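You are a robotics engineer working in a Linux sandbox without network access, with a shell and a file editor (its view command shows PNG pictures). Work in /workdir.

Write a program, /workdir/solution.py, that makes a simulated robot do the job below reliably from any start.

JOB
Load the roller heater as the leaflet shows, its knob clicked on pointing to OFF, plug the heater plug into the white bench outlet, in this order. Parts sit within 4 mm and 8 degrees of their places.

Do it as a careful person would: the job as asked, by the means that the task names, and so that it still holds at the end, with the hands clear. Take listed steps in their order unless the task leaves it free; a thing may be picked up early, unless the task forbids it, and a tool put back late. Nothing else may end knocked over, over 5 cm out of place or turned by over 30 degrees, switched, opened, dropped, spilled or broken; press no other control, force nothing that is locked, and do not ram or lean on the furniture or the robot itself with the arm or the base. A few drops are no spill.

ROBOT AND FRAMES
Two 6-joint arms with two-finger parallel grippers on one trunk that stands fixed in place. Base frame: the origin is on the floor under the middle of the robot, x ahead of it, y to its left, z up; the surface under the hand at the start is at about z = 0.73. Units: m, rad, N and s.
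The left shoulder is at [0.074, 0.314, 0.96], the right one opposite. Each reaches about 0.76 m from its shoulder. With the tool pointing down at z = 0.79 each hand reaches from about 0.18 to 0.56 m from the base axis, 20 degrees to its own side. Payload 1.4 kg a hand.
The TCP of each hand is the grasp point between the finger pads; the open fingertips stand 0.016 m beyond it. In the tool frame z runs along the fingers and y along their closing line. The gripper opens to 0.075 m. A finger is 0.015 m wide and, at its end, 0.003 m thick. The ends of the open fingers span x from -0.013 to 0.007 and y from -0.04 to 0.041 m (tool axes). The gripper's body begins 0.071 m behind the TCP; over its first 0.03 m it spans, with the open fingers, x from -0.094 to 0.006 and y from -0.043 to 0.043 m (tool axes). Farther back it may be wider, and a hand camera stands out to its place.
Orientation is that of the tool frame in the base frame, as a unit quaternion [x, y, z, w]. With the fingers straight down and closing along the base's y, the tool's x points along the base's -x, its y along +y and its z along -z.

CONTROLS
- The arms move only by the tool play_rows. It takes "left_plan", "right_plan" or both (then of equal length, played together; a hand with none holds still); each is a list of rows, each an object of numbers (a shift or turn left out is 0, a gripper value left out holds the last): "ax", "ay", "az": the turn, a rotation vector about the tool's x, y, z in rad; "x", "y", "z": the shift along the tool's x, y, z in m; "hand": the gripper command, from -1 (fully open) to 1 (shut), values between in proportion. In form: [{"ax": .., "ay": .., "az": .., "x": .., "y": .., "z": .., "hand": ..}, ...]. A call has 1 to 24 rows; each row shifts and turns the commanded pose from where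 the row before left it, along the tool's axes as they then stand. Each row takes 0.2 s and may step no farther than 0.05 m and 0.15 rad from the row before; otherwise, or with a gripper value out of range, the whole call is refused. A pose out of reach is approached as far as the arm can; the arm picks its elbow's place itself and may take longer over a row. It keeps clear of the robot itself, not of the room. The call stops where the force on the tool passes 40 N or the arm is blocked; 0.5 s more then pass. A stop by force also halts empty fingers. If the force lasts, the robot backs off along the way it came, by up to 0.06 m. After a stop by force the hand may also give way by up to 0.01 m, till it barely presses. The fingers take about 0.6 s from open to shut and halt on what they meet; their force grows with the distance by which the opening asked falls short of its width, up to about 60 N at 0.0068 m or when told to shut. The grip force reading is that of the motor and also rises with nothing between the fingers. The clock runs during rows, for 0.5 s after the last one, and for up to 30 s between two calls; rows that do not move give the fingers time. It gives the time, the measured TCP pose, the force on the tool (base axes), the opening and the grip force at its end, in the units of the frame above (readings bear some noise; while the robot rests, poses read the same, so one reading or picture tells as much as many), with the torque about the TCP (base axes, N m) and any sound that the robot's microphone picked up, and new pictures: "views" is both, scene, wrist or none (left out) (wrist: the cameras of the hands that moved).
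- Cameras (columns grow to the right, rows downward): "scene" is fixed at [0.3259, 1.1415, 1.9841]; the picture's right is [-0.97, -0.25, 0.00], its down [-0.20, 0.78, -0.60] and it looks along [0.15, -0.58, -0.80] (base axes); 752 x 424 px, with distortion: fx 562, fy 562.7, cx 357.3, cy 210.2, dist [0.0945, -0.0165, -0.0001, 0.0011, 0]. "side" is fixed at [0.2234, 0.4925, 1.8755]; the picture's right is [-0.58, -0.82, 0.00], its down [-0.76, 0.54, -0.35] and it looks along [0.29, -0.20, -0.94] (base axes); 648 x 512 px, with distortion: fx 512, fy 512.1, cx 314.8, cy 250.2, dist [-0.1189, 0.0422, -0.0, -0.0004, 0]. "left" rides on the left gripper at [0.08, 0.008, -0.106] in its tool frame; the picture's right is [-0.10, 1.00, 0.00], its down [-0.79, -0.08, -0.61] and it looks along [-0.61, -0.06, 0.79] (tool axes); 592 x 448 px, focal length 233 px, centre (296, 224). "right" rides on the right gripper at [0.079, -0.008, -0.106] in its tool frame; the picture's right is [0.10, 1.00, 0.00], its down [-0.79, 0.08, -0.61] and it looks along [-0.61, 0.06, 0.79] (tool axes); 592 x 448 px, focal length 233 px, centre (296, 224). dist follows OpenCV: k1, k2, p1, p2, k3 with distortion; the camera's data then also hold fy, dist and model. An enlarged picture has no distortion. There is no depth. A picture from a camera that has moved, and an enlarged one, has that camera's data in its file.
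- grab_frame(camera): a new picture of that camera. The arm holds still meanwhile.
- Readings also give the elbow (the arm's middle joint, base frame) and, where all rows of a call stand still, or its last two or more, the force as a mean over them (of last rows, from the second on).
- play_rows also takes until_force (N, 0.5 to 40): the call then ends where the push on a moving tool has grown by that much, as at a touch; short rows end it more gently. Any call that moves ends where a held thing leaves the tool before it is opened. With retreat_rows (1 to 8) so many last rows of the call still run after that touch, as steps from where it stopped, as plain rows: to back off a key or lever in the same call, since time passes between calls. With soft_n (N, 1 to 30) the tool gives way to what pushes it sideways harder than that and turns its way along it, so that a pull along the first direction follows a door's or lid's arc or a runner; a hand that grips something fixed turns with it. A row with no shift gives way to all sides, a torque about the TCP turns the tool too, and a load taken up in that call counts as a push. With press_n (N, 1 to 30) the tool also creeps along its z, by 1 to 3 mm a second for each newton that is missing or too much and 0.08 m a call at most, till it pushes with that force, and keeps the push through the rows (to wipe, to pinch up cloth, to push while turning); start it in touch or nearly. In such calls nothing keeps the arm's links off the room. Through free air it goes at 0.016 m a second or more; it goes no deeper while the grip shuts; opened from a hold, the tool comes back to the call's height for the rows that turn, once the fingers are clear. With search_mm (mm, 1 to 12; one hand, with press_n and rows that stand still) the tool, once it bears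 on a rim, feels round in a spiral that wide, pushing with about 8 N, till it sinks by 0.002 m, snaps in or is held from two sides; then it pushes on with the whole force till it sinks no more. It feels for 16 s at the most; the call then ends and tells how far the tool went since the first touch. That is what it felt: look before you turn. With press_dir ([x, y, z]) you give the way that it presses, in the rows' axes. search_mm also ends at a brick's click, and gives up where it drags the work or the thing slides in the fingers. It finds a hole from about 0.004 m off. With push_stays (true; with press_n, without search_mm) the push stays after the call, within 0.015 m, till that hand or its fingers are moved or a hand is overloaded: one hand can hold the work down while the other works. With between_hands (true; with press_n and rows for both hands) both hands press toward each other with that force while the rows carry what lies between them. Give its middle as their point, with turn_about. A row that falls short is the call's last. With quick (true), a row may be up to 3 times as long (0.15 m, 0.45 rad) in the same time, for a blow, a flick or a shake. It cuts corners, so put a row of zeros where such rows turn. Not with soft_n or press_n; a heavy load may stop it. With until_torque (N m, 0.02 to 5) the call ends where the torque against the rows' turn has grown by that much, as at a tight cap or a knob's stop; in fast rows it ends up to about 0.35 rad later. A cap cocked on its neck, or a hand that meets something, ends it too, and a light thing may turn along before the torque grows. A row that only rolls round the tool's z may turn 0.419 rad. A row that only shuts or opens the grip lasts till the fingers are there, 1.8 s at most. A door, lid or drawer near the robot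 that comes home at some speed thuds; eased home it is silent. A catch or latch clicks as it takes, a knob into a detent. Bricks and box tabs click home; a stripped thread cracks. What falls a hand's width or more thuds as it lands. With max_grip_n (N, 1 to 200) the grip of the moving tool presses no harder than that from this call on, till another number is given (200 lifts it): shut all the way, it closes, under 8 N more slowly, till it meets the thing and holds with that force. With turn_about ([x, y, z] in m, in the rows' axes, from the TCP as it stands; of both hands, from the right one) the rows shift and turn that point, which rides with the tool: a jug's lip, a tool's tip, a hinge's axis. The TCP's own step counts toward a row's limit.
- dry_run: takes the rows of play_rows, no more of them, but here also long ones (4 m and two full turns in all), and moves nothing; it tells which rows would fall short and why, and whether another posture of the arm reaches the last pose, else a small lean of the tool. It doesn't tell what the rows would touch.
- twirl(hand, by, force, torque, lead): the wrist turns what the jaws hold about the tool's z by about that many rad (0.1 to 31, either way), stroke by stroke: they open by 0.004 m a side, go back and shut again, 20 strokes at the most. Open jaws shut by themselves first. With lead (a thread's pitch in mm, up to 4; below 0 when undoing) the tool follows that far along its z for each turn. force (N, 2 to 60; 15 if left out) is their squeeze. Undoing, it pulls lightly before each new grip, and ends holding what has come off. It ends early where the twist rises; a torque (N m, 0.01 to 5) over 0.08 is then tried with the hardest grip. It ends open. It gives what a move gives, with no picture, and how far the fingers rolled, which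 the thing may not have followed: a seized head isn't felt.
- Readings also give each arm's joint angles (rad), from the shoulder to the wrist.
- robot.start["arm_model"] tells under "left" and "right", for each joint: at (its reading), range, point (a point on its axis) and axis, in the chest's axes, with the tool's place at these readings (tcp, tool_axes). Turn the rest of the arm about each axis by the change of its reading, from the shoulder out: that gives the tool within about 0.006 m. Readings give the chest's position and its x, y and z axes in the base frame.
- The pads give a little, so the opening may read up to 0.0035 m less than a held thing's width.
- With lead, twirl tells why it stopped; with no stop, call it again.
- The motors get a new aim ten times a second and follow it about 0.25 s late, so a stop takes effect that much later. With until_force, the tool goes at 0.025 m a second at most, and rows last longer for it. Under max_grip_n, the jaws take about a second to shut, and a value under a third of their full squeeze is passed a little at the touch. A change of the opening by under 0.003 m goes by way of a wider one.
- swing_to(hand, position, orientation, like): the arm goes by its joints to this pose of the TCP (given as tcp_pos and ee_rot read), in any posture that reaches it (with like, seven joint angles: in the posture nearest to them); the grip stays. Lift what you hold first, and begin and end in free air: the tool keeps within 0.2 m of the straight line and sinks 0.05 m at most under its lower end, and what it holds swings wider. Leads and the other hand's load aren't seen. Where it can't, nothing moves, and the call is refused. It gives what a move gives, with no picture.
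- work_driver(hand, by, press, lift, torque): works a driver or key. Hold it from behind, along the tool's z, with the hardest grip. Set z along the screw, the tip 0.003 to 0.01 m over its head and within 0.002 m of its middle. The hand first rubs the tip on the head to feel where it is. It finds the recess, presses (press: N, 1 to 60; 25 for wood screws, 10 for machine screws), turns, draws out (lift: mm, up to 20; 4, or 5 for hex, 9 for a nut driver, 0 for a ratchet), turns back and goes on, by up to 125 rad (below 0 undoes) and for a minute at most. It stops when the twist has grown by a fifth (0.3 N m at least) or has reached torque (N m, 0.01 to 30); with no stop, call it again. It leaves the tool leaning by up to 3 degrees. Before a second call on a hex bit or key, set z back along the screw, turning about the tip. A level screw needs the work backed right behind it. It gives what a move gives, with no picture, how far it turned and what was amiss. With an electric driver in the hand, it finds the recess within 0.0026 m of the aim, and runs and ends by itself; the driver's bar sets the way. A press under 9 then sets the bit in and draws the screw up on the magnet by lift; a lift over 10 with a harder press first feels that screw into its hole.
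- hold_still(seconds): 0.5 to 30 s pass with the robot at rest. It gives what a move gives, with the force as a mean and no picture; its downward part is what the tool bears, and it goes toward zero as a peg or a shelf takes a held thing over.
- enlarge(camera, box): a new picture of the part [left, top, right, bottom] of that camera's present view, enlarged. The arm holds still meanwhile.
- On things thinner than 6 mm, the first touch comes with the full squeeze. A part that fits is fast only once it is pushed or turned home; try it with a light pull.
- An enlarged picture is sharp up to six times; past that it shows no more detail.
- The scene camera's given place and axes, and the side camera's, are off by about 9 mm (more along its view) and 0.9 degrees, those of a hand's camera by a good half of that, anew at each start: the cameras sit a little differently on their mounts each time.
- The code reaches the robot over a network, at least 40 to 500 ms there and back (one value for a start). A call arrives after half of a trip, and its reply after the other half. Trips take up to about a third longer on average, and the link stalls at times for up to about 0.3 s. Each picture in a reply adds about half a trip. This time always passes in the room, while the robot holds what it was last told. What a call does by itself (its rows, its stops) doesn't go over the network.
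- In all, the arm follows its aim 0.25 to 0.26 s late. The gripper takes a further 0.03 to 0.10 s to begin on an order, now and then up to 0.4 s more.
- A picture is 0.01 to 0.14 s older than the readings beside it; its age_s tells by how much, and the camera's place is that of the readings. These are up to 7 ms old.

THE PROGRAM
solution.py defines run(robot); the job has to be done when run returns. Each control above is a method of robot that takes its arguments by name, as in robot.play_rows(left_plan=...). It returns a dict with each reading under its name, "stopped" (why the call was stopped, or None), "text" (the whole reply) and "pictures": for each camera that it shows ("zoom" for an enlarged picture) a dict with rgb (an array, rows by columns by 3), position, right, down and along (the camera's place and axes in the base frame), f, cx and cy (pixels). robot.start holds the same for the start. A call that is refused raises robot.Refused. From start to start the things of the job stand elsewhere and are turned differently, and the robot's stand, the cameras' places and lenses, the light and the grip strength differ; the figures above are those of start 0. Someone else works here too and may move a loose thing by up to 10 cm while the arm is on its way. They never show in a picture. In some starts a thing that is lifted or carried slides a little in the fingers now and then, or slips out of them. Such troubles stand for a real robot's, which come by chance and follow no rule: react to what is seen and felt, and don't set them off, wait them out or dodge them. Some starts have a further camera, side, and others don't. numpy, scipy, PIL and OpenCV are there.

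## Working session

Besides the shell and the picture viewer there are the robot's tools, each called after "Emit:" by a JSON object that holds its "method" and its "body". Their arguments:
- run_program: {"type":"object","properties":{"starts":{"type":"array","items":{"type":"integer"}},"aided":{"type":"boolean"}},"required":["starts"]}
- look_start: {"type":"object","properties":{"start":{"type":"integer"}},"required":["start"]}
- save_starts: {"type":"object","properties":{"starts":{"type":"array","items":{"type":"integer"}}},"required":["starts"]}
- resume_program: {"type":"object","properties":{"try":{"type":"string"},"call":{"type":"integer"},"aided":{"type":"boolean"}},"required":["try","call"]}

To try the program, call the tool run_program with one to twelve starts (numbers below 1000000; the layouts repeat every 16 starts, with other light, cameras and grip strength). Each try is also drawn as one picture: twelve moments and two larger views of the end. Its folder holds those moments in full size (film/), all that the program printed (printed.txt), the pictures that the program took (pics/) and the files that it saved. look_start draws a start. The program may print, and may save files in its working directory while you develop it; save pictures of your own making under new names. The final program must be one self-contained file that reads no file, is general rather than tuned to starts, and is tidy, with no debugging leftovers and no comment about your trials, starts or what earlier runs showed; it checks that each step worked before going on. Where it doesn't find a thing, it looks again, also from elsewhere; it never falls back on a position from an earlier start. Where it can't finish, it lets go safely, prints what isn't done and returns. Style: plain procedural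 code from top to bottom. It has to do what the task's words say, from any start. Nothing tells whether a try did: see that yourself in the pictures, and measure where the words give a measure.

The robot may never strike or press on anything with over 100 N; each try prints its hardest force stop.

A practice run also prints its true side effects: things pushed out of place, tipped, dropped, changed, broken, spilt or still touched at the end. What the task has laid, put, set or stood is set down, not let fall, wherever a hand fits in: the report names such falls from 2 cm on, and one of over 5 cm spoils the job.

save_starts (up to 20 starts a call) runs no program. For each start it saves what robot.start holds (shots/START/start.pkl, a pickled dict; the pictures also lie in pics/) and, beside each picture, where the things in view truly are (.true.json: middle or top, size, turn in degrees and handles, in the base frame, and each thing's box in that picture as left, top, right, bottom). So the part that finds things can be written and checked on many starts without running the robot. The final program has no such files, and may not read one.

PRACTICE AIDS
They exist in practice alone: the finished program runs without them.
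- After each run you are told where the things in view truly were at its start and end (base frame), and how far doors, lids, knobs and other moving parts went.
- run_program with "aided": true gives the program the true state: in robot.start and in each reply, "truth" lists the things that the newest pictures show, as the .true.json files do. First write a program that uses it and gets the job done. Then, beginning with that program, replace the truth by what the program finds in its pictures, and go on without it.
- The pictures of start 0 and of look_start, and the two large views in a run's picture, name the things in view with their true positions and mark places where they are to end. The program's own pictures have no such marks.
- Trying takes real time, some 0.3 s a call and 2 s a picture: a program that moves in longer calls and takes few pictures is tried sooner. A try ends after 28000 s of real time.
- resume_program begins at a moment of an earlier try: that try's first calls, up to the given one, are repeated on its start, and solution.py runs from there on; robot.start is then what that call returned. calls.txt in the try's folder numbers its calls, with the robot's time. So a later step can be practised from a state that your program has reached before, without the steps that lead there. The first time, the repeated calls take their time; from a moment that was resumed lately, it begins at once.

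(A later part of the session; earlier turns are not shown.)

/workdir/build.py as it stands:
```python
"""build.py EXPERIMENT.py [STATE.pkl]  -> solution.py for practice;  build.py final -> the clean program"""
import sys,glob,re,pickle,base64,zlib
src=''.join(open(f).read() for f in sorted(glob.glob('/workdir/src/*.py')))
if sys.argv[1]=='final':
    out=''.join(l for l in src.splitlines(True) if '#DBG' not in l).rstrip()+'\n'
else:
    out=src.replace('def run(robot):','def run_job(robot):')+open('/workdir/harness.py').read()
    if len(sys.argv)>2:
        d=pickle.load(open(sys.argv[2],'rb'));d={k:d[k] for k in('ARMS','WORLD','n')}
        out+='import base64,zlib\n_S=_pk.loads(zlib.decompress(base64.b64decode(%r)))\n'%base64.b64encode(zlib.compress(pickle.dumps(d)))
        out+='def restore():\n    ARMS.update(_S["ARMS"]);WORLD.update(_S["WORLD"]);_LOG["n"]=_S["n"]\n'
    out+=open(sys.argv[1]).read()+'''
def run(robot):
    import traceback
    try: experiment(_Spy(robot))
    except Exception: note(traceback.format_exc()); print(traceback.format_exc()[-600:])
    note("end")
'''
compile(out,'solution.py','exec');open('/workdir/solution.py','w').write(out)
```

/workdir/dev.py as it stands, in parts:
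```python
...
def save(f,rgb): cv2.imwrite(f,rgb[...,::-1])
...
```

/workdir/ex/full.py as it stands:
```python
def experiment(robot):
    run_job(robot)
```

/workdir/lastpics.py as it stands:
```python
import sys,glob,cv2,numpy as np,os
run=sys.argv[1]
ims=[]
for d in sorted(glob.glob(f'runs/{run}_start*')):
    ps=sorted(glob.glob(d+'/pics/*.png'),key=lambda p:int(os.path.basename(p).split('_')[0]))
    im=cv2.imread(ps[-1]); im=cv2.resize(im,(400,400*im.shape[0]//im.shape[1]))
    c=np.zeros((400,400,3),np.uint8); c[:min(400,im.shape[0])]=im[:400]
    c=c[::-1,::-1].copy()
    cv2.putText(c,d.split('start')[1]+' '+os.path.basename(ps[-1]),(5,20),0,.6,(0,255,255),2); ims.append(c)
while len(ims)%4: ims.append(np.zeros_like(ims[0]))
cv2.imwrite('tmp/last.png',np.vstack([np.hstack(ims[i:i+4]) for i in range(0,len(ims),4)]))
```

```bash
cd /workdir; cat src/10_base.py src/20_arm.py src/35_move.py
```

```text
"""Load the roller heater as its leaflet shows and plug it into the bench outlet.

The arms' readings are several millimetres and degrees off, so both arms are first calibrated by looking at
the heater with their hand cameras. Everything else is found in hand-camera pictures too: first roughly, by
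colour in a picture laid flat on a level plane, then exactly, by fitting the edges of a simple model.
Poses are 4 x 4 matrices in the base frame; lengths are in metres and angles in radians.
"""
import cv2
import numpy as np
from scipy.spatial.transform import Rotation

AXES = np.eye(3)
UP = AXES[2]
DEGREE = np.pi / 180
BENCH_Z = 0.73

ARMS = {}     # per hand: commanded pose, latest readings, calibration and what it carries
WORLD = {}    # what has been found: the heater, the outlet and the loose things


# ---------------------------------------------------------------- geometry

def unit(v):
    v = np.asarray(v, float)
    return v / np.maximum(np.linalg.norm(v, axis=-1, keepdims=True), 1e-12)


def wrapped(angle):
    return (angle + np.pi) % (2 * np.pi) - np.pi


def pose_at(place=(0, 0, 0), turn=(0, 0, 0)):
    pose = np.eye(4)
    pose[:3, :3] = cv2.Rodrigues(np.array(turn, float))[0]
    pose[:3, 3] = place
    return pose


def inverse(pose):
    return np.linalg.inv(pose)


def carried(pose, points):
    """Points given in the frame of one or many poses, in the outer frame."""
    return np.asarray(points, float) @ np.swapaxes(pose[..., :3, :3], -1, -2) + (
        pose[..., None, :3, 3] if np.ndim(points) > 1 else pose[..., :3, 3])


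def shifted(pose, shift):
    result = np.array(pose)
    result[..., :3, 3] += shift
    return result


def nudged(pose, change):
    """The pose shifted by change[:3] and turned about its own origin by change[3:], in base axes."""
    result = pose_at(pose[:3, 3] + change[:3], change[3:])
    result[:3, :3] = result[:3, :3] @ pose[:3, :3]
    return result


def change_to(goal, pose):
    """The change that nudges pose to goal; works on many poses at once."""
    turn = goal[..., :3, :3] @ np.swapaxes(pose[..., :3, :3], -1, -2)
    return np.concatenate([goal[..., :3, 3] - pose[..., :3, 3], Rotation.from_matrix(turn).as_rotvec()], -1)


def yaw_of(pose):
    return np.arctan2(pose[1, 0], pose[0, 0])


def upright(pose):
    return pose[2, 2] > 0.9


def tool_pose(place, heading, pitch, roll=0.0):
    """Fingers down, leaning by pitch toward heading; the hand camera then stands on the far side from it."""
    angles = np.stack(np.broadcast_arrays(heading, np.pi - np.asarray(pitch), roll), -1)
    pose = np.zeros(angles.shape[:-1] + (4, 4))
    pose[..., :3, :3] = Rotation.from_euler("ZYZ", angles).as_matrix()
    pose[..., :3, 3] = place
    pose[..., 3, 3] = 1
    return pose


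def combinations(*choices):
    return [grid.ravel() for grid in np.meshgrid(*choices, indexing="ij")]


# ---------------------------------------------------------------- the arms' kinematics

SHOULDER = {"left": np.array([0.06, 0.3, 0.96]), "right": np.array([0.06, -0.3, 0.96])}
SHOULDER_OUT, UPPER_ARM, FOREARM, FOREARM_BEND, WRIST_LINK = 0.02, 0.264, 0.25224, 0.2402, 0.074
STRAIGHT_ELBOW = np.pi - FOREARM_BEND
TOOL_LENGTH, TOOL_SIDE = 0.1663, 0.044
JOINT_LOW = np.array([-1.45, -1.40, 0.25, -1.45, -1.45, -1.96])
JOINT_HIGH = np.array([1.45, 1.95, 2.75, 1.45, 1.45, 1.96])
STIFFNESS = np.array([78, 78, 78, 9.5, 9.5, 9.5])
WRIST_BEND = 0.2    # how far a wrist joint may be commanded past where it is held
LINK_WEIGHTS = np.array([11.8, 9.8, 4.4, 3.9, 6.9])
COVER_WEIGHT = 1.4    # newtons; the other things are too light to bend the arm


def chain(hand, joints):
    """The tool's pose and the torque of gravity about each joint, for one or many sets of joint angles."""
    swing, lift, elbow, nod, side, roll = (joints[..., k, None] for k in range(6))
    out = np.cos(swing) * [1, 0, 0] + np.sin(swing) * [0, 1, 0]
    across = np.cos(swing) * [0, 1, 0] - np.sin(swing) * [1, 0, 0]
    fore = elbow - lift - np.pi / 2
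    wrist = np.cos(fore - nod) * out + np.sin(fore - nod) * UP
    normal = np.sin(fore - nod) * out - np.cos(fore - nod) * UP
    z = np.cos(side) * wrist + np.sin(side) * across
    sideways = np.cos(side) * across - np.sin(side) * wrist
    x = np.cos(roll) * normal + np.sin(roll) * sideways
    y = np.cos(roll) * sideways - np.sin(roll) * normal
    at_lift = SHOULDER[hand] + SHOULDER_OUT * out
    at_elbow = at_lift + UPPER_ARM * (np.sin(lift) * out + np.cos(lift) * UP)
    at_nod = at_elbow + FOREARM * (np.cos(fore + FOREARM_BEND) * out + np.sin(fore + FOREARM_BEND) * UP)
    at_side = at_nod + WRIST_LINK * wrist
    tcp = at_side + TOOL_LENGTH * z + TOOL_SIDE * x
    pose = np.zeros(joints.shape[:-1] + (4, 4))
    pose[..., :3, :] = np.stack([x, y, z, tcp], -1)
    pose[..., 3, 3] = 1
    centres = [(at_lift + at_elbow) / 2, (at_elbow + at_nod) / 2, (at_nod + at_side) / 2, at_side + 0.04 * z,
               at_side + 0.07 * z]
    hinges = [(at_lift, across), (at_elbow, -across), (at_nod, across), (at_side, -normal), (at_side, z)]
    torques = np.zeros(joints.shape)
    for k, (place, axis) in enumerate(hinges):
        lever = sum(weight * (centre - place) for weight, centre in zip(LINK_WEIGHTS[k:], centres[k:]))
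        torques[..., k + 1] = lever[..., 0] * axis[..., 1] - lever[..., 1] * axis[..., 0]
    return pose, torques


def joints_for(hand, pose):
    """Joint angles for one or many tool poses; beyond reach, those of the stretched arm."""
    x, z = pose[..., :3, 0], pose[..., :3, 2]
    wrist = pose[..., :3, 3] - TOOL_LENGTH * z - TOOL_SIDE * x - SHOULDER[hand]
    swing = np.arctan2(wrist[..., 1], wrist[..., 0])
    x_out, z_out = (v[..., 0] * np.cos(swing) + v[..., 1] * np.sin(swing) for v in (x, z))
    x_across, z_across = (v[..., 1] * np.cos(swing) - v[..., 0] * np.sin(swing) for v in (x, z))
    side = np.arcsin(np.clip(z_across, -1, 1))
    slope = np.arctan2(z[..., 2], z_out)
    roll = np.arctan2(x_across / np.maximum(np.cos(side), 1e-6), x_out * np.sin(slope) - x[..., 2] * np.cos(slope))
    out = np.hypot(wrist[..., 0], wrist[..., 1]) - SHOULDER_OUT - WRIST_LINK * np.cos(slope)
    height = wrist[..., 2] - WRIST_LINK * np.sin(slope)
    span = np.clip(np.hypot(out, height), 0.02, UPPER_ARM + FOREARM - 1e-9)
    lift = np.pi / 2 - np.arctan2(height, out) - np.arccos(
        (UPPER_ARM ** 2 + span ** 2 - FOREARM ** 2) / (2 * UPPER_ARM * span))
    elbow = np.arccos((UPPER_ARM ** 2 + FOREARM ** 2 - span ** 2) / (2 * UPPER_ARM * FOREARM)) - FOREARM_BEND
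    return np.stack([swing, lift, elbow, wrapped(elbow - lift - np.pi / 2 - slope), side, roll], -1)


def joint_errors(hand, joints, errors):
    """True less read joint angles: a fixed offset and a sag under the arm's own weight."""
    return errors[:6] + errors[6:12] * chain(hand, joints)[1]


def trunk_pose(errors):
    """How the trunk truly stands: a little lower than read, and leaning."""
    chest = pose_at(SHOULDER["left"][2] * UP)
    return nudged(chest, np.r_[0, 0, errors[18:21], 0]) @ inverse(chest)


def true_pose(hand, read, errors=None):
    errors = ARMS[hand]["errors"] if errors is None else errors
    joints = joints_for(hand, read)
    return trunk_pose(errors) @ chain(hand, joints + joint_errors(hand, joints, errors))[0]


def true_joints(hand, pose):
    return joints_for(hand, inverse(trunk_pose(ARMS[hand]["errors"])) @ pose)


def read_joints(hand, pose):
    """What the joints read when the tool truly has this pose."""
    joints = true_joints(hand, pose)
    return joints - joint_errors(hand, joints, ARMS[hand]["errors"])


def joint_room(hand, pose):
    """How far the joint nearest to its limit is from it; below zero out of reach or too near the robot's body."""
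    joints = read_joints(hand, pose)
    camera = carried(chain(hand, joints)[0], ARMS[hand]["mount"][:3, 3])
    room = np.minimum(np.minimum(joints - JOINT_LOW, JOINT_HIGH - joints).min(-1),
                      15 * (camera[..., 0] - np.where(camera[..., 2] < 0.88, 0.194, 0.162)))
    return np.where(true_joints(hand, pose)[..., 2] > STRAIGHT_ELBOW - 0.01, -1.0, room)


def bends_at(hand, joints, offset):
    """How far each soft joint gives way to one newton along each axis, at a place that rides with the tool."""
    places = (chain(hand, joints[..., None, :] + np.vstack([np.zeros(6), 1e-6 * np.eye(6)]))[0] @ offset)[..., :3, 3]
    return (places[..., 1:, :] - places[..., :1, :]) / 1e-6 / STIFFNESS[:, None]


def weight_in(hand):
    load = ARMS[hand]["load"]
    return COVER_WEIGHT if load is not None and load["kind"] == "cover" else 0.0


def command_for(hand, pose):
    """The command that brings the tool truly to one or many poses, with the load that it carries."""
    joints = read_joints(hand, pose)
    if weight_in(hand):
        joints = joints + weight_in(hand) * bends_at(hand, joints, ARMS[hand]["load"]["offset"])[..., 2]
    return chain(hand, joints)[0]


def tool_of(hand):
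    """The tool's true pose now."""
    return true_pose(hand, ARMS[hand]["read"])


def azimuth(hand, place):
    return np.arctan2(place[1] - SHOULDER[hand][1], place[0] - SHOULDER[hand][0])


# ---------------------------------------------------------------- moving

OPEN_GAP = 0.075
SWING_PLAY = 0.0018    # backlash of the first joint, which no weight takes up
EVERYWHERE = (0.6, 0.3, 0, 0.5, 0.9, 0)    # the ground plan of an obstacle that covers all within reach
UNEXPLORED = [(*EVERYWHERE, BENCH_Z + 0.105)]    # as high as anything on the bench


def take_readings(reply):
    heard = reply["text"].partition("heard:")[2].partition("\n")[0]
    if "snap" in heard or "pop" in heard:
        WORLD["clicked"] = heard.rfind("snap") > heard.rfind("pop")
    for hand, arm in ARMS.items():
        arm["raw"] = pose_at(reply[hand + "_tcp_pos"], Rotation.from_quat(reply[hand + "_ee_rot"]).as_rotvec())
        joints = joints_for(hand, arm["raw"])
        arm["swing"] = np.clip(arm.get("swing", joints[0]), joints[0] - SWING_PLAY, joints[0] + SWING_PLAY)
        arm["read"] = chain(hand, np.r_[arm["swing"], joints[1:]])[0]
        arm["joints"] = reply[hand + "_joint angles"]
        arm["gap"] = reply[hand + "_finger_gap"]
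        arm["force"] = np.array(reply[hand + "_wrist_force"])
        slipped = f"({hand} hand): the held thing left the tool" in (reply.get("stopped") or "")
        if arm["load"] is not None and (slipped or arm["gap"] < arm["load"]["width"] - 0.008):
            note("lost", hand, arm["load"]["kind"], arm["gap"], tool_of(hand)[:3, 3])  #DBG
            note_fall(hand)


def begin(start):
    WORLD.clear()
    WORLD.update(heater=pose_at((1, 0, BENCH_Z)), things=[], unexplored=UNEXPLORED, lost=None, clicked=False)
    for hand in SHOULDER:
        ARMS[hand] = {"errors": USUAL_ERRORS, "fingertips": [], "sightings": [], "lag": np.zeros(6), "load": None,
                      "unsure": False, "bench colour": np.array([90.0, 130.0, 120.0])}
    take_readings(start)
    for hand, arm in ARMS.items():
        picture = start["pictures"][hand]
        arm["mount"] = inverse(arm["raw"]) @ given_pose(picture)
        arm["picture size"], arm["f"] = picture["rgb"].shape[1::-1], picture["f"]
        arm["command"] = arm["read"]


def play(robot, hand, commands, gap=None, leash=0.025, **options):
    """Take the commanded pose through these poses, one a row, as long as the arm follows. Gives the last reply."""
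    arm = ARMS[hand]
    for first in range(0, len(commands), 24):
        rows = []
        for command in commands[first:first + 24]:
            step = inverse(arm["command"]) @ command
            values = np.r_[step[:3, 3], Rotation.from_matrix(step[:3, :3]).as_rotvec()]
            rows.append(dict(zip(("x", "y", "z", "ax", "ay", "az"), values.tolist())))
            arm["command"] = command
        if gap is not None:
            rows[0]["hand"] = float(np.clip(1 - 2 * gap / OPEN_GAP, -1, 1))
        reply = robot.play_rows(**{hand + "_plan": rows}, **options)
        take_readings(reply)
        if reply["stopped"] or "out of reach" in reply["text"]:
            arm.update(command=arm["read"], lag=np.zeros(6), unsure=True)
            note("resync", hand, reply["stopped"], arm["force"])  #DBG
            break
        if np.linalg.norm((arm["read"] - arm["command"])[:3, 3]) > leash + 0.012 * weight_in(hand):
            arm["unsure"] = True
            note("astray", hand, change_to(arm["read"], arm["command"]) * 1e3, arm["force"])  #DBG
            break
    return reply


def follow(robot, hand, stretches, speed=0.2, gap=None, **options):
    """Follow stretches of true tool poses, easing into and out of each. Gives the last reply."""
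    arm = ARMS[hand]
    commands = [arm["command"]]
    for stretch in stretches:
        aims = [nudged(pose, arm["lag"]) for pose in command_for(hand, stretch)]
        poses = np.array([commands[-1]] + aims)
        changes = change_to(poses[1:], poses[:-1])
        lengths = np.max([np.linalg.norm(changes[:, :3], axis=1), np.linalg.norm(changes[:, 3:], axis=1) / 3.2,
                          np.abs(np.diff(joints_for(hand, poses), axis=0)).max(1) / 5], 0)
        marks = np.r_[0, np.cumsum(lengths + 1e-9)]
        count = int(np.ceil(1.45 * marks[-1] / (0.2 * speed)))
        time = np.arange(1, count + 1) / count
        for mark in marks[-1] * (0.25 * time + 0.75 * np.sin(time * np.pi / 2) ** 2) * (1 - 1e-9):
            k = min(np.searchsorted(marks, mark), len(changes)) - 1
            commands.append(nudged(poses[k], changes[k] * (mark - marks[k]) / (marks[k + 1] - marks[k])))
    return play(robot, hand, commands[1:] + commands[-1:], gap, **options)


def move(robot, hand, goal, speed=0.12, gap=None, **options):
    """Go straight to a true pose. Tells whether nothing stopped the move."""
    return not follow(robot, hand, [goal[None]], speed, gap, **options)["stopped"]


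def settle(robot, hand, goal, tolerance=0.0008, tries=3, back=UP, too_high=0.003):
    """Come down to rest at a pose in spite of the joints' friction, by coming in anew with a corrected aim."""
    if not move(robot, hand, goal, 0.08):
        return False
    for attempt in range(tries + 1):
        miss = change_to(goal, tool_of(hand))
        note("settle", hand, attempt, miss * 1e3)  #DBG
        there = np.linalg.norm(miss[:2]) < tolerance and -too_high < miss[2] < max(tolerance, 0.003)
        if there or attempt == tries or np.linalg.norm(miss[:3]) > 0.016:
            break
        ARMS[hand]["lag"] = ARMS[hand]["lag"] + miss * [0.9, 0.9, 0.7, 0.7, 0.7, 0.7]
        if follow(robot, hand, [shifted(goal, 0.011 * back)[None], goal[None]], 0.06)["stopped"]:
            return False
    return np.linalg.norm(miss[:3]) < 0.006


def set_gap(robot, hand, gap):
    play(robot, hand, [ARMS[hand]["command"]], gap)


def grip(robot, hand, force):
    """Shut the fingers and give the width that they hold."""
    play(robot, hand, [ARMS[hand]["command"]] * 2, 0.0, max_grip_n=force)
    return ARMS[hand]["gap"]


# ---------------------------------------------------------------- keeping clear of things
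# An obstacle is an upright block with round corners: x, y, yaw, half length, half width, corner radius, top.

def hand_points(hand, gap):
    """Points on the surface of the hand and its camera, in the tool's frame."""
    heights, backs, thicknesses = np.array(FINGER[::-1]).T
    points = []
    for z in (0.016, 0.009, 0.001, -0.009, -0.02, -0.032, -0.045, -0.058):
        back, thick = np.interp(z, heights, backs), np.interp(z, heights, thicknesses)
        points += [(x, sign * (gap / 2 + y), z) for x in np.linspace(back, 0.006, 2 + int((0.006 - back) / 0.014))
                   for y in (0, thick) for sign in (-1, 1)]
    for z, wide in ((-0.068, max(gap / 2 + 0.028, 0.044)), (-0.09, 0.044)):
        points += [(x, y, z) for x in (-0.094, 0.007) for y in np.linspace(-wide, wide, 9)]
        points += [(x, y, z) for x in np.linspace(-0.08, -0.008, 5) for y in (-wide, wide)]
    points += [(x, y, -0.068) for x in np.linspace(-0.074, -0.013, 4) for y in np.linspace(-0.03, 0.03, 4)]
    points += [(0.03 * np.cos(a) - TOOL_SIDE, 0.03 * np.sin(a), z) for a in np.arange(8) * np.pi / 4
               for z in (-0.12, -0.16, -0.2)]
    mount = ARMS[hand]["mount"]
    camera = carried(mount, np.transpose(combinations((-0.011, 0, 0.011), (-0.011, 0.011), (-0.022, 0))))
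    rod = np.linspace((-0.01, 0, -0.125), camera.mean(0), 9)
    return np.vstack([points, camera, rod + (0, 0, 0.005)])


def distances(points, obstacles):
    """For each point, how far it is from the nearest obstacle or the bench; below zero inside one."""
    points = np.asarray(points, np.float32)
    result = points[..., 2] - BENCH_Z
    low, high = points.reshape(-1, 3).min(0), points.reshape(-1, 3).max(0)
    for x, y, yaw, length, width, radius, top in np.asarray(obstacles).tolist():
        size = length + width + radius + 0.03
        if top < low[2] - 0.03 or not (low[0] - size < x < high[0] + size and low[1] - size < y < high[1] + size):
            continue
        near = points[..., 2] < top + 0.03
        dx, dy, dz = (points[near] - np.float32([x, y, top])).T
        a = np.abs(dx * np.cos(yaw) + dy * np.sin(yaw)) - length
        b = np.abs(dy * np.cos(yaw) - dx * np.sin(yaw)) - width
        side = np.hypot(np.maximum(a, 0), np.maximum(b, 0)) + np.minimum(np.maximum(a, b), 0) - radius
        away = np.hypot(np.maximum(side, 0), np.maximum(dz, 0)) + np.minimum(np.maximum(side, dz), 0)
        result[near] = np.minimum(result[near], away)
    return np.minimum(result, 0.03)


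def clearance(poses, points, obstacles):
    return distances(carried(poses, points), obstacles).min(-1)


def block(pose, length, width, radius, top, centre=(0, 0)):
    return (*carried(pose, (*centre, 0))[:2], yaw_of(pose), length, width, radius, top)


def heater_blocks():
    heater = WORLD["heater"]
    body = block(heater, BODY_X - 0.015, (BODY_Y[1] - BODY_Y[0]) / 2 - 0.015, 0.015, heater[2, 3] + BODY_Z,
                 (0, sum(BODY_Y) / 2))
    return [body, block(heater, PLATE_X, PLATE_Y, 0, heater[2, 3] + PLATE_Z)] + [
        block(heater, 0, 0, ROWS[kind]["peg"], heater[2, 3] + PEG_TOP, (x, y)) for kind, x, y in PEGS]


def known_obstacles(but=None):
    """The heater, the leaflet behind it and all things that are not in a hand, but this one."""
    found = heater_blocks() + [block(WORLD["heater"], *LEAFLET)]
    for thing in WORLD["things"]:
        if thing is not but and thing["state"] != "held":
            found += blocks_of(thing)
    return found


def obstacles(but=None):
    return known_obstacles(but) + WORLD["unexplored"]


def raised(hand, pose, level):
    """The pose lifted to a level, and drawn in toward the shoulder as far as that takes."""
    inward = unit((SHOULDER[hand] - pose[:3, 3]) * [1, 1, 0])
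    if level <= pose[2, 3]:
        return pose
    trials = np.array([shifted(pose, (level - pose[2, 3]) * UP + draw * inward) for draw in np.arange(0, 0.1, 0.004)])
    return trials[(joint_room(hand, trials) > min(joint_room(hand, pose), 0) - 1e-6).argmax()]


def anything_moved():
    """Someone may have moved a loose thing to anywhere, so the whole bench counts as covered with the tallest."""
    heights = [ROUND[thing["kind"]][1] for thing in WORLD["things"] if thing["kind"] in ROUND and thing["state"] == "loose"]
    return [(*EVERYWHERE, BENCH_Z + max(heights + [0.015]) - 0.007)]


def kept_low(arcs, clear):
    """From arcs one above the other, the highest of them clear all along: a way that rises only where it has to."""
    needs = len(arcs) - np.cumprod(clear[::-1], 0).sum(0)
    places = np.arange(len(needs))
    return arcs[(needs - np.maximum(np.abs(places[:, None] - places) - 1, 0)).max(1), places]


def way_between(hand, start, goal, gap):
    """Stretches up, over and down that keep the hand and its load clear of everything, or None."""
    load = ARMS[hand]["load"]
    points = np.vstack([hand_points(hand, gap)] + ([] if load is None else [carried(load["offset"], points_of(load["kind"]))]))
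    blocks, least_room = obstacles() + anything_moved(), min(joint_room(hand, start), 0) - 0.06
    count = 6 + int(np.abs(joints_for(hand, goal) - joints_for(hand, start)).max() / 0.04)
    for needed in (0.029, 0.02, 0.01)[not weight_in(hand):]:
        arcs, clear = [], []
        for level in np.arange(min(start[2, 3], goal[2, 3]), max(start[2, 3], goal[2, 3]) + 0.2, 0.01):
            ends = joints_for(hand, np.array([raised(hand, start, level), raised(hand, goal, level)]))
            arcs.append(chain(hand, np.linspace(*ends, count))[0])
            clear.append((joint_room(hand, arcs[-1]) > least_room) & (clearance(arcs[-1], points, blocks) >= needed))
            if clear[-1].all():
                arc = arcs[-1] if load is None else kept_low(np.array(arcs), np.array(clear))
                up, down = (abs((one - two)[2, 3]) > 0.002 for one, two in ((arc[0], start), (arc[-1], goal)))
                return [arc[:1]] * int(up) + [arc[1:]] + [goal[None]] * int(down)
    return None


def drawn_in(hand, pose):
    return shifted(pose, 0.1 * unit((SHOULDER[hand] - pose[:3, 3]) * [1, 1, 0]) + 0.03 * UP)


def way_to(hand, goal, gap):
    """A clear way from here to a goal, if need be by way of poses nearer to the robot, or None."""
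    start = tool_of(hand)
    back, ahead = drawn_in(hand, start), drawn_in(hand, goal)
    for stops in ([], [ahead], [back], [back, ahead], [rest_pose(hand)], [back, rest_pose(hand), ahead]):
        legs = [way_between(hand, *ends, gap) for ends in zip([start] + stops, stops + [goal])]
        if all(legs):
            return sum(legs, [])
    return None


def travel(robot, hand, goal, gap=None):
    """Go to a true pose by a clear way, gently with a load, and anew if a row falls short. Tells whether it got there."""
    arm = ARMS[hand]
    for _ in range(4):
        way = way_to(hand, goal, max(arm["gap"], gap or 0))
        if way is None:
            note("no way", hand, goal[:3, 3])  #DBG
            return False
        arm["lag"] = np.zeros(6)
        reply = follow(robot, hand, way, 0.2 if arm["load"] is None else 0.12, gap)
        if reply["stopped"]:
            return False
        if np.linalg.norm((tool_of(hand) - goal)[:3, 3]) < 0.04:
            if arm["unsure"]:
                renew_command(robot, hand, command_for(hand, goal))
            return np.linalg.norm((tool_of(hand) - goal)[:3, 3]) < 0.02
        if "out of reach" not in reply["text"]:
            break
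    return False


def renew_command(robot, hand, command):
    """In free air, set the commanded pose outright, since stops and pressing have moved it by an unknown bit."""
    arm = ARMS[hand]
    note("renew", change_to(arm["read"], command) * 1e3)  #DBG
    try:
        take_readings(robot.swing_to(hand=hand, position=command[:3, 3].tolist(), like=list(arm["joints"]),
                                     orientation=Rotation.from_matrix(command[:3, :3]).as_quat().tolist()))
    except robot.Refused:
        note("refused")  #DBG
        return
    note("renewed", change_to(arm["read"], command) * 1e3)  #DBG
    arm.update(command=command, unsure=False)


def rest_pose(hand):
    side = 1 if hand == "left" else -1
    return tool_pose((0.25, 0.52 * side, 0.98), 0.5 * side, 0.0)


def park(robot, hand):
    return np.linalg.norm((rest_pose(hand) - tool_of(hand))[:3, 3]) < 0.03 or travel(robot, hand, rest_pose(hand))


def other(hand):
    return "right" if hand == "left" else "left"
```

```bash
cd /workdir; cat src/60_handle.py src/70_jobs.py
```

```text
# ---------------------------------------------------------------- taking and putting

GRIP_FORCE = 35
PRESSES = {"knob": (7, 9, 13, 9, 17), "plug": (6, 16, 18, 22, 26, 30)}
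HOVER_Z = BENCH_Z + 0.1


def aligned(kind, pose, like):
    """Of a thing's symmetric poses, the one nearest to another."""
    poses = alike_poses(kind, pose)
    return poses[np.linalg.norm(change_to(poses, like), axis=1).argmin()]


def hover_over(hand, tool, rise=0.045):
    return raised(hand, tool, max(tool[2, 3] + rise, HOVER_Z))


def approach(robot, hand, thing, goal):
    """Hover over a thing and see where exactly it is. Gives the grasp that serves for its goal, or None."""
    kind = thing["kind"]
    for _ in range(4):
        planned = thing["pose"]
        grasp = best_grasp(hand, thing, planned, goal)
        note("approach", hand, kind, planned[:3, 3] * 1e3, grasp["rating"], np.arccos(-grasp.get("tool", AXES)[2, 2]) / DEGREE)  #DBG
        if (np.isinf(grasp["rating"]) or not park(robot, other(hand))
                or not travel(robot, hand, hover_over(hand, grasp["tool"]), grasp["gap"])):
            break
        view = look(robot, hand)
        thing["quality"] = 0.0
        notice(view)
        pose, share = fit_at_rest(view, kind, thing["pose"], but=thing)
        if share < 0.7 or kind in ROWS:
            pose, share = best_fit([fit_at_rest(view, kind, thing["pose"], 0.007, thing, widely=True), (pose, share)])
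        dump("hover", view=view, pose=pose, kind=kind)  #DBG
        note("hover", share, (pose - planned)[:3, 3] * 1e3)  #DBG
        there = share >= 0.6 if kind in ROWS else share >= 0.5 or confirmed(view, kind, pose, share)
        if not (there and any(thing is known for known in WORLD["things"])):
            forget(thing)
            break
        pose, offset = aligned(kind, pose, planned), inverse(planned) @ grasp["tool"]
        thing["pose"] = grounded(kind, pose)
        if (np.linalg.norm((pose - planned)[:2, 3]) < 0.012
                and np.isfinite(rating(hand, (thing["pose"] @ offset)[None], grasp["gap"], obstacles(but=thing))[0])):
            return dict(grasp, tool=pose @ offset)
    return None


def take(robot, hand, thing, goal=None):
    """Pick a thing up so that it can be put at its goal. Tells whether the hand holds it."""
    grasp = approach(robot, hand, thing, goal)
    if grasp is None:
        return False
    tool, tight = grasp["tool"], grasp["gap"] - grasp["width"] < 0.01
    back = thing["pose"][:3, 2] if thing["kind"] == "cover" else UP    # a cover that has slipped may lean on the heater
    above = shifted(tool, 0.025 * back)
    ready = settle(robot, hand, above, 0.001) if tight else move(robot, hand, hover_over(hand, above, 0.005))
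    if ready and settle(robot, hand, tool, 0.001 if tight else 0.002, back=back, too_high=0.0015):
        missed = carried(inverse(tool_of(hand)), tool[:3, 3]) * [1, 0, 1]
        held = grip(robot, hand, GRIP_FORCE)
        note("grip", held * 1e3, grasp["width"] * 1e3, change_to(tool_of(hand), tool) * 1e3)  #DBG
        if abs(held - grasp["width"] + 0.001) < 0.004:
            thing.update(state="held", offset=shifted(inverse(grasp["hold"]), missed), width=held)
            ARMS[hand]["load"] = thing
            return True
        set_gap(robot, hand, grasp["gap"])
    move(robot, hand, hover_over(hand, tool))
    return False


def fit_in_hand(view, thing, offset, search=0.005, enough=0.75, loosely=False):
    spread = ([0.002, 0.001, 0.002, 0.01, 0.01, 0.01] if thing["kind"] == "cover" else
              [0.006, 0.004, 0.006, 0.15, 0.2, 0.15] if loosely else [0.004, 0.002, 0.004, 0.03, 0.08, 0.03])
    return fit_thing(view, thing["kind"], view["tool"] @ offset, spread, search, thing, view["tool"][:3, :3], enough)


def seek_in_hand(view, thing, loosely):
    """Fit the held thing from many guesses of how it may have swung or slid between the pads: a little, or loosely."""
    pinch, axis = pose_at((0, 0, 0.007)), thing["offset"][:3, 2]
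    across = unit(np.cross(AXES[1], axis))
    changes = (combinations(np.arange(-3, 4) * 0.25, np.arange(-2, 3) * 0.2, (-0.016, -0.008, 0, 0.008)) if loosely
               else combinations(np.arange(-2, 3) * 0.15, [0], (-0.005, 0, 0.005)))
    guesses = [pinch @ pose_at(turn=swing * AXES[1]) @ pose_at(slide * axis, tilt * across) @ inverse(pinch) @ thing["offset"]
               for swing, tilt, slide in zip(*changes)]
    fits = sorted((fit_in_hand(view, thing, guess, 0.005, 0, loosely) for guess in guesses), key=lambda fit: -fit[1])
    return best_fit(fit_in_hand(view, thing, inverse(view["tool"]) @ pose, 0.0025, 0, loosely) for pose, _ in fits[:6])


def look_at_load(robot, hand, radius=None, around=None):
    """See how the held thing sits in the fingers. Gives the picture, or None if the thing isn't there."""
    thing = ARMS[hand]["load"]
    if thing is None:
        return None
    if radius and around is None:
        around = middle_of(dict(thing, pose=tool_of(hand) @ thing["offset"]))
    view = look(robot, hand, around if radius else None, radius)
    pose, share = fit_in_hand(view, thing, thing["offset"])
    if share < 0.9 and thing["kind"] in ROWS:
        note("unsure", share)  #DBG
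        pose, share = best_fit([(pose, share + 0.02), seek_in_hand(view, thing, False)])
    if share < 0.55 and thing["kind"] == "cover":
        note("cover unseen", share)  #DBG
        pose, share = view["tool"] @ thing["offset"], 0.55    # seen through itself; the fingers' gap tells that it is there
    elif share < (0.72 if thing["kind"] in ROWS else 0.55):
        note("seek in hand", share)  #DBG
        whole = look(robot, hand) if radius else view
        sought, met = seek_in_hand(whole, thing, True)
        dump("seek", view=whole, pose=sought, kind=thing["kind"])  #DBG
        if met > max(share, 0.5) + 0.1:
            pose, share = best_fit([(pose, share), fit_in_hand(view, thing, inverse(whole["tool"]) @ sought, 0.003, 0)])
    dump("load", view=view, pose=pose, kind=thing["kind"])  #DBG
    note("load", share, change_to(inverse(view["tool"]) @ pose, thing["offset"]) * 1e3, ARMS[hand]["gap"] * 1e3)  #DBG
    if share < 0.5 or ARMS[hand]["load"] is None:
        return None
    thing.update(pose=pose, offset=inverse(view["tool"]) @ pose)
    return view


def heater_in(view):
    """The heater's pose as this picture shows it, in which the arm's errors of the moment cancel."""
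    pose, share = fit_or_seek(view, heater_edges, WORLD["heater"], [0.003] * 3 + [0.005] * 3, 0.004, posts(), enough=0.65)
    note("heater", share, change_to(pose, WORLD["heater"]) * 1e3)  #DBG
    return pose if share > 0.35 else WORLD["heater"]


def tool_for(hand, goal):
    """The best tool pose that has the held thing at a goal, or None."""
    thing = ARMS[hand]["load"]
    if thing is None:
        return None
    tools = alike_poses(thing["kind"], goal) @ inverse(thing["offset"])
    rated = rating(hand, tools, min(ARMS[hand]["gap"] + LEAVING_SLACK, OPEN_GAP), obstacles(),
                   lift_for(thing["kind"], goal), least=-0.0015)
    note("tool_for", rated.max())  #DBG
    return tools[rated.argmax()] if np.isfinite(rated.max()) else None


def let_go(robot, hand, pose, slack=LEAVING_SLACK):
    """Open the fingers on the held thing, which then rests at this pose, and lift the hand off it."""
    arm = ARMS[hand]
    if arm["load"] is not None:
        arm["load"].update(pose=pose, state="loose", quality=0.0, missed=0)
        arm["load"] = None
    play(robot, hand, [arm["command"]] * 2, arm["gap"] + slack + 0.002)
    move(robot, hand, hover_over(hand, tool_of(hand)))


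def set_down(robot, hand, spot, even_blind=False):
    """Put the held thing on a free spot of the bench. Tells whether it is there."""
    thing = ARMS[hand]["load"]
    tool, rise = tool_for(hand, spot), 0.04 if weight_in(hand) else 0.07
    if tool is None or not (travel(robot, hand, hover_over(hand, tool, rise)) and (look_at_load(robot, hand) or even_blind)):
        return False
    tool = tool_for(hand, spot)
    if tool is None or not (travel(robot, hand, hover_over(hand, tool, rise))
                            and settle(robot, hand, shifted(tool, 0.01 * UP), 0.004)):
        return False
    spot = tool @ thing["offset"]
    move(robot, hand, shifted(tool, -0.003 * UP), 0.04)
    note("set down", change_to(tool_of(hand), tool) * 1e3, ARMS[hand]["force"])  #DBG
    let_go(robot, hand, pose_at((*spot[:2, 3], BENCH_Z), yaw_of(spot) * UP) if upright(spot) else spot)
    return True


def slide_down(robot, hand, tool, entry):
    """Lower the load to a pose. Tells whether it went in, rather than coming to rest on an edge."""
    for height in (entry - 0.014, -0.001):
        if height < 0 and weight_in(hand):    # the cover has room round the rollers, but little round the plate
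            settle(robot, hand, shifted(tool, 0.009 * UP), 0.0007, 4)
        move(robot, hand, shifted(tool, height * UP), 0.05)
        note("lower", height, change_to(tool_of(hand), tool) * 1e3, ARMS[hand]["force"])  #DBG
        short = (tool_of(hand) - tool)[2, 3] - height
        if short > 0.009:
            return False
    if short > 0.003:
        move(robot, hand, shifted(tool, -(short + 0.001) * UP), 0.05)
    return True


def pressing(hand, force):
    """The command that makes the soft joints press the load down where it is, as straight as the wrist allows."""
    bends = bends_at(hand, true_joints(hand, tool_of(hand)), ARMS[hand]["load"]["offset"])
    down = -force * bends[:, 2]
    sideways = np.linalg.solve(bends[3:5, :2], np.clip(down[3:5], -WRIST_BEND, WRIST_BEND) - down[3:5])
    return chain(hand, joints_for(hand, ARMS[hand]["read"]) + down + bends[:, :2] @ sideways)[0]


def bend_to(robot, hand, command, **options):
    """Take the command to a pose with all joints alike, so that the push keeps its direction."""
    start, goal = joints_for(hand, np.array([ARMS[hand]["command"], command]))
    steps = np.linspace(start, goal, 2 + int(np.abs(goal - start).sum() / 0.07))[1:]
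    play(robot, hand, chain(hand, steps)[0], leash=1.0, **options)


def feel_in(robot, hand, tool, entry):
    """Dip the load toward a close fit, each time where that is likeliest to be, till it sinks in."""
    arm = ARMS[hand]
    shifts = np.transpose(combinations(*[np.arange(-0.003, 0.0031, 0.00025)] * 2, [0]))
    chances = np.exp(-0.5 * (shifts ** 2).sum(1) / 0.0011 ** 2)
    for attempt in range(14):
        aim = shifted(tool, shifts[chances.argmax()] + (entry - 0.011) * UP)
        way = [shifted(aim, 0.018 * UP)[None], aim[None]]
        if follow(robot, hand, way[not attempt:], 0.04)["stopped"] or arm["load"] is None:
            break
        landed = (tool_of(hand) - tool)[:3, 3]
        note("feel", shifts[chances.argmax(), :2] * 1e3, change_to(tool_of(hand), tool) * 1e3, arm["force"])  #DBG
        if landed[2] < entry - 0.0025:
            return True
        arm["lag"][:2] += 0.5 * (shifts[chances.argmax()] - landed)[:2]
        chances *= 1 - 0.85 * np.exp(-0.5 * ((shifts - landed)[:, :2] ** 2).sum(1) / 0.0007 ** 2)
    return False


def click_in(robot, hand, tool, entry):
    """Feel the load into a close fit and press it down, ever harder, till it clicks. Tells whether it did."""
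    arm = ARMS[hand]
    WORLD["clicked"] = False
    WORLD["aim"] = tool  #DBG
    dump("aim", tool=tool)  #DBG
    if not feel_in(robot, hand, tool, entry):
        return False
    for force in PRESSES[arm["load"]["kind"]]:
        if arm["load"] is None or WORLD["clicked"]:
            break
        if force < 10:
            bend_to(robot, hand, pressing(hand, force))
        else:
            bend_to(robot, hand, pressing(hand, force + 8), until_force=force)
        note("pushed", force, change_to(tool_of(hand), tool) * 1e3, arm["force"])  #DBG
        bend_to(robot, hand, shifted(arm["read"], 0.001 * UP))
    return WORLD["clicked"]


def hides_peg(view, kind, goal):
    """Whether a roller's colour covers the place of its peg, without reaching out in front of its seat."""
    eye, radius = view["pose"][:3, 3], ROUND[kind][0]
    toward = np.arctan2(*(eye - goal[:3, 3])[1::-1])
    angles, heights = combinations(toward + np.linspace(-0.6, 0.6, 7), np.linspace(0.012, 0.046, 9))
    outward = np.c_[np.cos(angles), np.sin(angles), 0 * angles]
    face, front = goal[:3, 3] + radius * outward + np.outer(heights, UP), goal[:3, 3] + (radius + 0.008) * outward
    face = face[in_sight(view, face) & ~behind_posts(face, eye, peg_posts())]
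    covered, spilt = (flat_colours(view, points, kind)[0].mean() if len(points) else 0 for points in (face, front))
    note("peg", len(face), covered, spilt)  #DBG
    return covered > 0.75 and spilt < 0.6


def put_on_heater(robot, hand, seat):
    """Lower the held thing onto its seat on the heater. Tells whether it sits there."""
    thing = ARMS[hand]["load"]
    kind, goal = thing["kind"], WORLD["heater"] @ seat
    above = lift_for(kind, goal) * UP
    for _ in range(4):
        tool = tool_for(hand, goal)
        if tool is None or not travel(robot, hand, shifted(tool, above)):
            return False
        seat = inverse(WORLD["heater"]) @ aligned(kind, goal, tool @ thing["offset"])
        view = look_at_load(robot, hand, None if kind == "cover" else 0.08, goal[:3, 3] + above)
        if view is None:
            return False
        seen = heater_in(view) @ seat
        tool = seen @ inverse(thing["offset"])
        if not settle(robot, hand, shifted(tool, (ENTRY[kind] + 0.005) * UP)) or ARMS[hand]["load"] is None:
            continue
        if ((click_in if kind == "knob" else slide_down)(robot, hand, tool, ENTRY[kind])
                and (kind not in ROWS or hides_peg(look(robot, hand), kind, seen))):
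            let_go(robot, hand, WORLD["heater"] @ seat, 0.012 if kind in ("knob", "cover") else LEAVING_SLACK)
            return sits(robot, hand, thing, seat)
        move(robot, hand, shifted(tool, above))
    return False


def sits(robot, hand, thing, seat):
    """Look whether a thing sits on its seat, if need be from other sides too, and if so mark it as placed."""
    kind = thing["kind"]
    middle, radius = middle_of(dict(thing, pose=WORLD["heater"] @ seat)), 0.3 if kind == "cover" else 0.09
    for swing in (None, 25, -25):
        view = look(robot, hand, middle, radius) if swing is None else look_from(robot, hand, middle, swing, 40, 0.22, 0, radius)
        if view is None:
            continue
        goal = heater_in(view) @ seat
        pose, share = fit_thing(view, kind, goal, [0.002, 0.002, 0.004, 0.03, 0.03, 0.1], 0.004, thing)
        dump("sits", view=view, pose=pose, kind=kind)  #DBG
        note("sits", share, change_to(pose, goal) * 1e3)  #DBG
        miss = change_to(aligned(kind, pose, goal), goal)
        on_edge = kind == "cover" and miss[2] > 0.0013
        if (share > 0.5 and np.linalg.norm(miss[:3]) < 0.0032 and np.linalg.norm(miss[3:]) < 6 * DEGREE and not on_edge
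                and (kind not in ROWS or hides_peg(view, kind, goal))):
            thing["state"] = "placed"
            return True
        if share > 0.5:
            thing["pose"] = pose
    return False


# ---------------------------------------------------------------- loading the heater

RELAY_COST = 1.5


def free_spots(thing, hand, resting):
    """Poses in which a thing rests so, well inside the bench and with room round it; the handiest come first."""
    kind = thing["kind"]
    near = (0.42, thing["pose"][1, 3] if kind == "cover" else 0.3 if hand == "left" else 0.05)
    turns = (np.arange(-90, 90, 15) if kind == "cover" else [0] if upright(resting) and kind != "knob"
             else np.arange(0, 360, 45))
    front = WORLD["edge"] + (0.115 if kind == "cover" else 0.09)
    x, y, turn = combinations(np.arange(front, -0.03, 0.02), np.arange(-0.42, 0.37, 0.02), turns)
    places = WORLD["heater"] @ tool_pose(np.c_[x, y, 0 * x], turn * DEGREE, np.pi)
    blocks = [(*found[:6], 2.0) for found in obstacles(but=thing)]
    room = clearance(shifted(places @ resting, UP), points_of(kind), blocks)
    order = np.argsort(np.linalg.norm(places[:, :2, 3] - near, axis=1) - 8 * room)
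    spots = []
    for place in places[order[room[order] > 0.015]]:
        if len(spots) < 6 * len(turns) and all(np.linalg.norm(place - spot) > 0.05 for spot in spots):
            spots.append(place)
    return [place @ resting for place in spots]


def onward_rating(thing, spot, goal):
    """How well a thing can be taken on from a spot; one that lies there has to be stood up first."""
    if thing["kind"] == "plug":
        return plug_lifter(thing, spot)[0]
    standing = pose_at((*middle_of(dict(thing, pose=spot))[:2], BENCH_Z))
    return best_grasp("left", thing, spot, goal if upright(spot) else standing)["rating"]


def best_relay(thing, goal):
    """The rating, hand and spot for moving a thing to where it can be taken on to its goal."""
    best, start = (-np.inf, None, None), thing["pose"]
    tables = {hand: takings(hand, thing, start, all_grasps(thing["kind"], start)) for hand in ARMS}
    for resting in resting_poses(thing["kind"])[:2 if upright(start) else 3]:
        for hand, table in tables.items():
            for spot in free_spots(thing, hand, resting) if len(table["rating"]) else []:
                score = best_of(hand, thing, table, spot)["rating"]
                if score > best[0] + 0.3:
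                    best = max(best, (min(score, onward_rating(thing, spot, goal)), hand, spot), key=lambda option: option[0])
                if best[0] > min(table["rating"].max() - 1, -2):
                    break
        if best[0] > -8:
            break
    return best


def relay(robot, thing, goal, direct=-np.inf):
    """Move a thing to a handier spot, if that beats this rating of the direct way. Tells whether that was tried."""
    score, hand, spot = best_relay(thing, goal)
    note("relay", score, hand, None if spot is None else (spot[:3, 3], spot[:3, 2]))  #DBG
    if score - RELAY_COST <= direct:
        return False
    if take(robot, hand, thing, spot) and not set_down(robot, hand, spot):
        put_away(robot, hand)
    return True


def put_away(robot, hand):
    """Set down whatever the hand holds on a free spot, at worst just as it is held. Tells whether the hand is empty."""
    thing = ARMS[hand]["load"]
    if thing is None:
        return True
    as_held = tool_of(hand) @ thing["offset"]
    as_held = shifted(as_held, -np.r_[middle_of(dict(thing, pose=as_held))[:2],
                                      carried(as_held, points_of(thing["kind"]))[:, 2].min()])
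    tries = 3
    for resting in resting_poses(thing["kind"]) + [as_held]:
        for spot in free_spots(thing, hand, resting):
            if tries and tool_for(hand, spot) is not None:
                tries -= 1
                set_down(robot, hand, spot, even_blind=not tries or resting is as_held)
    return ARMS[hand]["load"] is None


def hands_free_and_found(robot, kind):
    """Empty the hands and look again for what has been lost. Tells whether a thing of this kind is at hand."""
    if not all([put_away(robot, hand) for hand in ARMS]):
        return False
    if WORLD["lost"] is not None or not things_of(kind, "loose"):
        search(robot)
    return bool(things_of(kind, "loose"))


def fetch_from_behind(robot):
    """Bring forward the rollers that would be hard to reach over the loaded heater."""
    loaded = [block(WORLD["heater"], PLATE_X - 0.01, PLATE_Y - 0.008, 0, BENCH_Z + SEAT_Z["large"] + ROUND["large"][1])]
    for thing in [thing for kind in ROWS for thing in things_of(kind, "loose")]:
        if carried(inverse(WORLD["heater"]), thing["pose"][:3, 3])[0] > 0:
            WORLD["unexplored"] = loaded
            score = max(best_grasp(hand, thing, thing["pose"])["rating"] for hand in ARMS)
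            WORLD["unexplored"] = []
            note("behind", thing["kind"], thing["pose"][:3, 3], score)  #DBG
            if score < -2 and hands_free_and_found(robot, thing["kind"]):
                relay(robot, thing, WORLD["heater"] @ pose_at((ROWS[thing["kind"]]["x"], 0, SEAT_Z[thing["kind"]])))


def load_part(robot, kind, x, y):
    """Bring a thing of this kind to its seat on the heater. Tells whether that worked."""
    seat = pose_at((x, y, SEAT_Z[kind]))
    goal = WORLD["heater"] @ seat
    for attempt in range(16):
        if not hands_free_and_found(robot, kind):
            return False
        loose = sorted(things_of(kind, "loose"), key=lambda thing: np.linalg.norm(middle_of(thing)[:2] - (0.4, 0.3)))
        loose = [thing for thing in loose if not off_heater(middle_of(thing)[None])[0]] or loose
        score, thing = -np.inf, loose[0]
        for candidate in loose:
            score, thing = max((score, thing), (best_grasp("left", candidate, candidate["pose"], goal)["rating"], candidate),
                               key=lambda option: option[0])
            if score > -2:
                break
        note("load_part", kind, score)  #DBG
        direct = -np.inf if attempt % 4 == 3 or kind == "knob" and not upright(thing["pose"]) else score
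        if direct < -2.5 and relay(robot, thing, goal, direct):
            continue
        if take(robot, "left", thing, goal) and put_on_heater(robot, "left", seat):
            return True
    return False
```

```bash
cd /workdir; python - <<'E'
from PIL import Image
import glob
fs=sorted(glob.glob('runs/055_start679/pics/*.png'))[-4:]
ims=[Image.open(f).convert('RGB') for f in fs]
print(fs,[i.size for i in ims])
W=600
ims=[i.resize((W,int(i.size[1]*W/i.size[0]))) for i in ims]
H=max(i.size[1] for i in ims)
m=Image.new('RGB',(2*W,2*H))
for k,i in enumerate(ims): m.paste(i,((k%2)*W,(k//2)*H))
m.save('tmp/a.png')
E
python build.py ex/full.py; python lastpics.py 055
```

```text
['runs/055_start679/pics/509_zoom.png', 'runs/055_start679/pics/513_zoom.png', 'runs/055_start679/pics/517_zoom.png', 'runs/055_start679/pics/530_zoom.png'] [(592, 448), (592, 448), (592, 448), (592, 448)]
```

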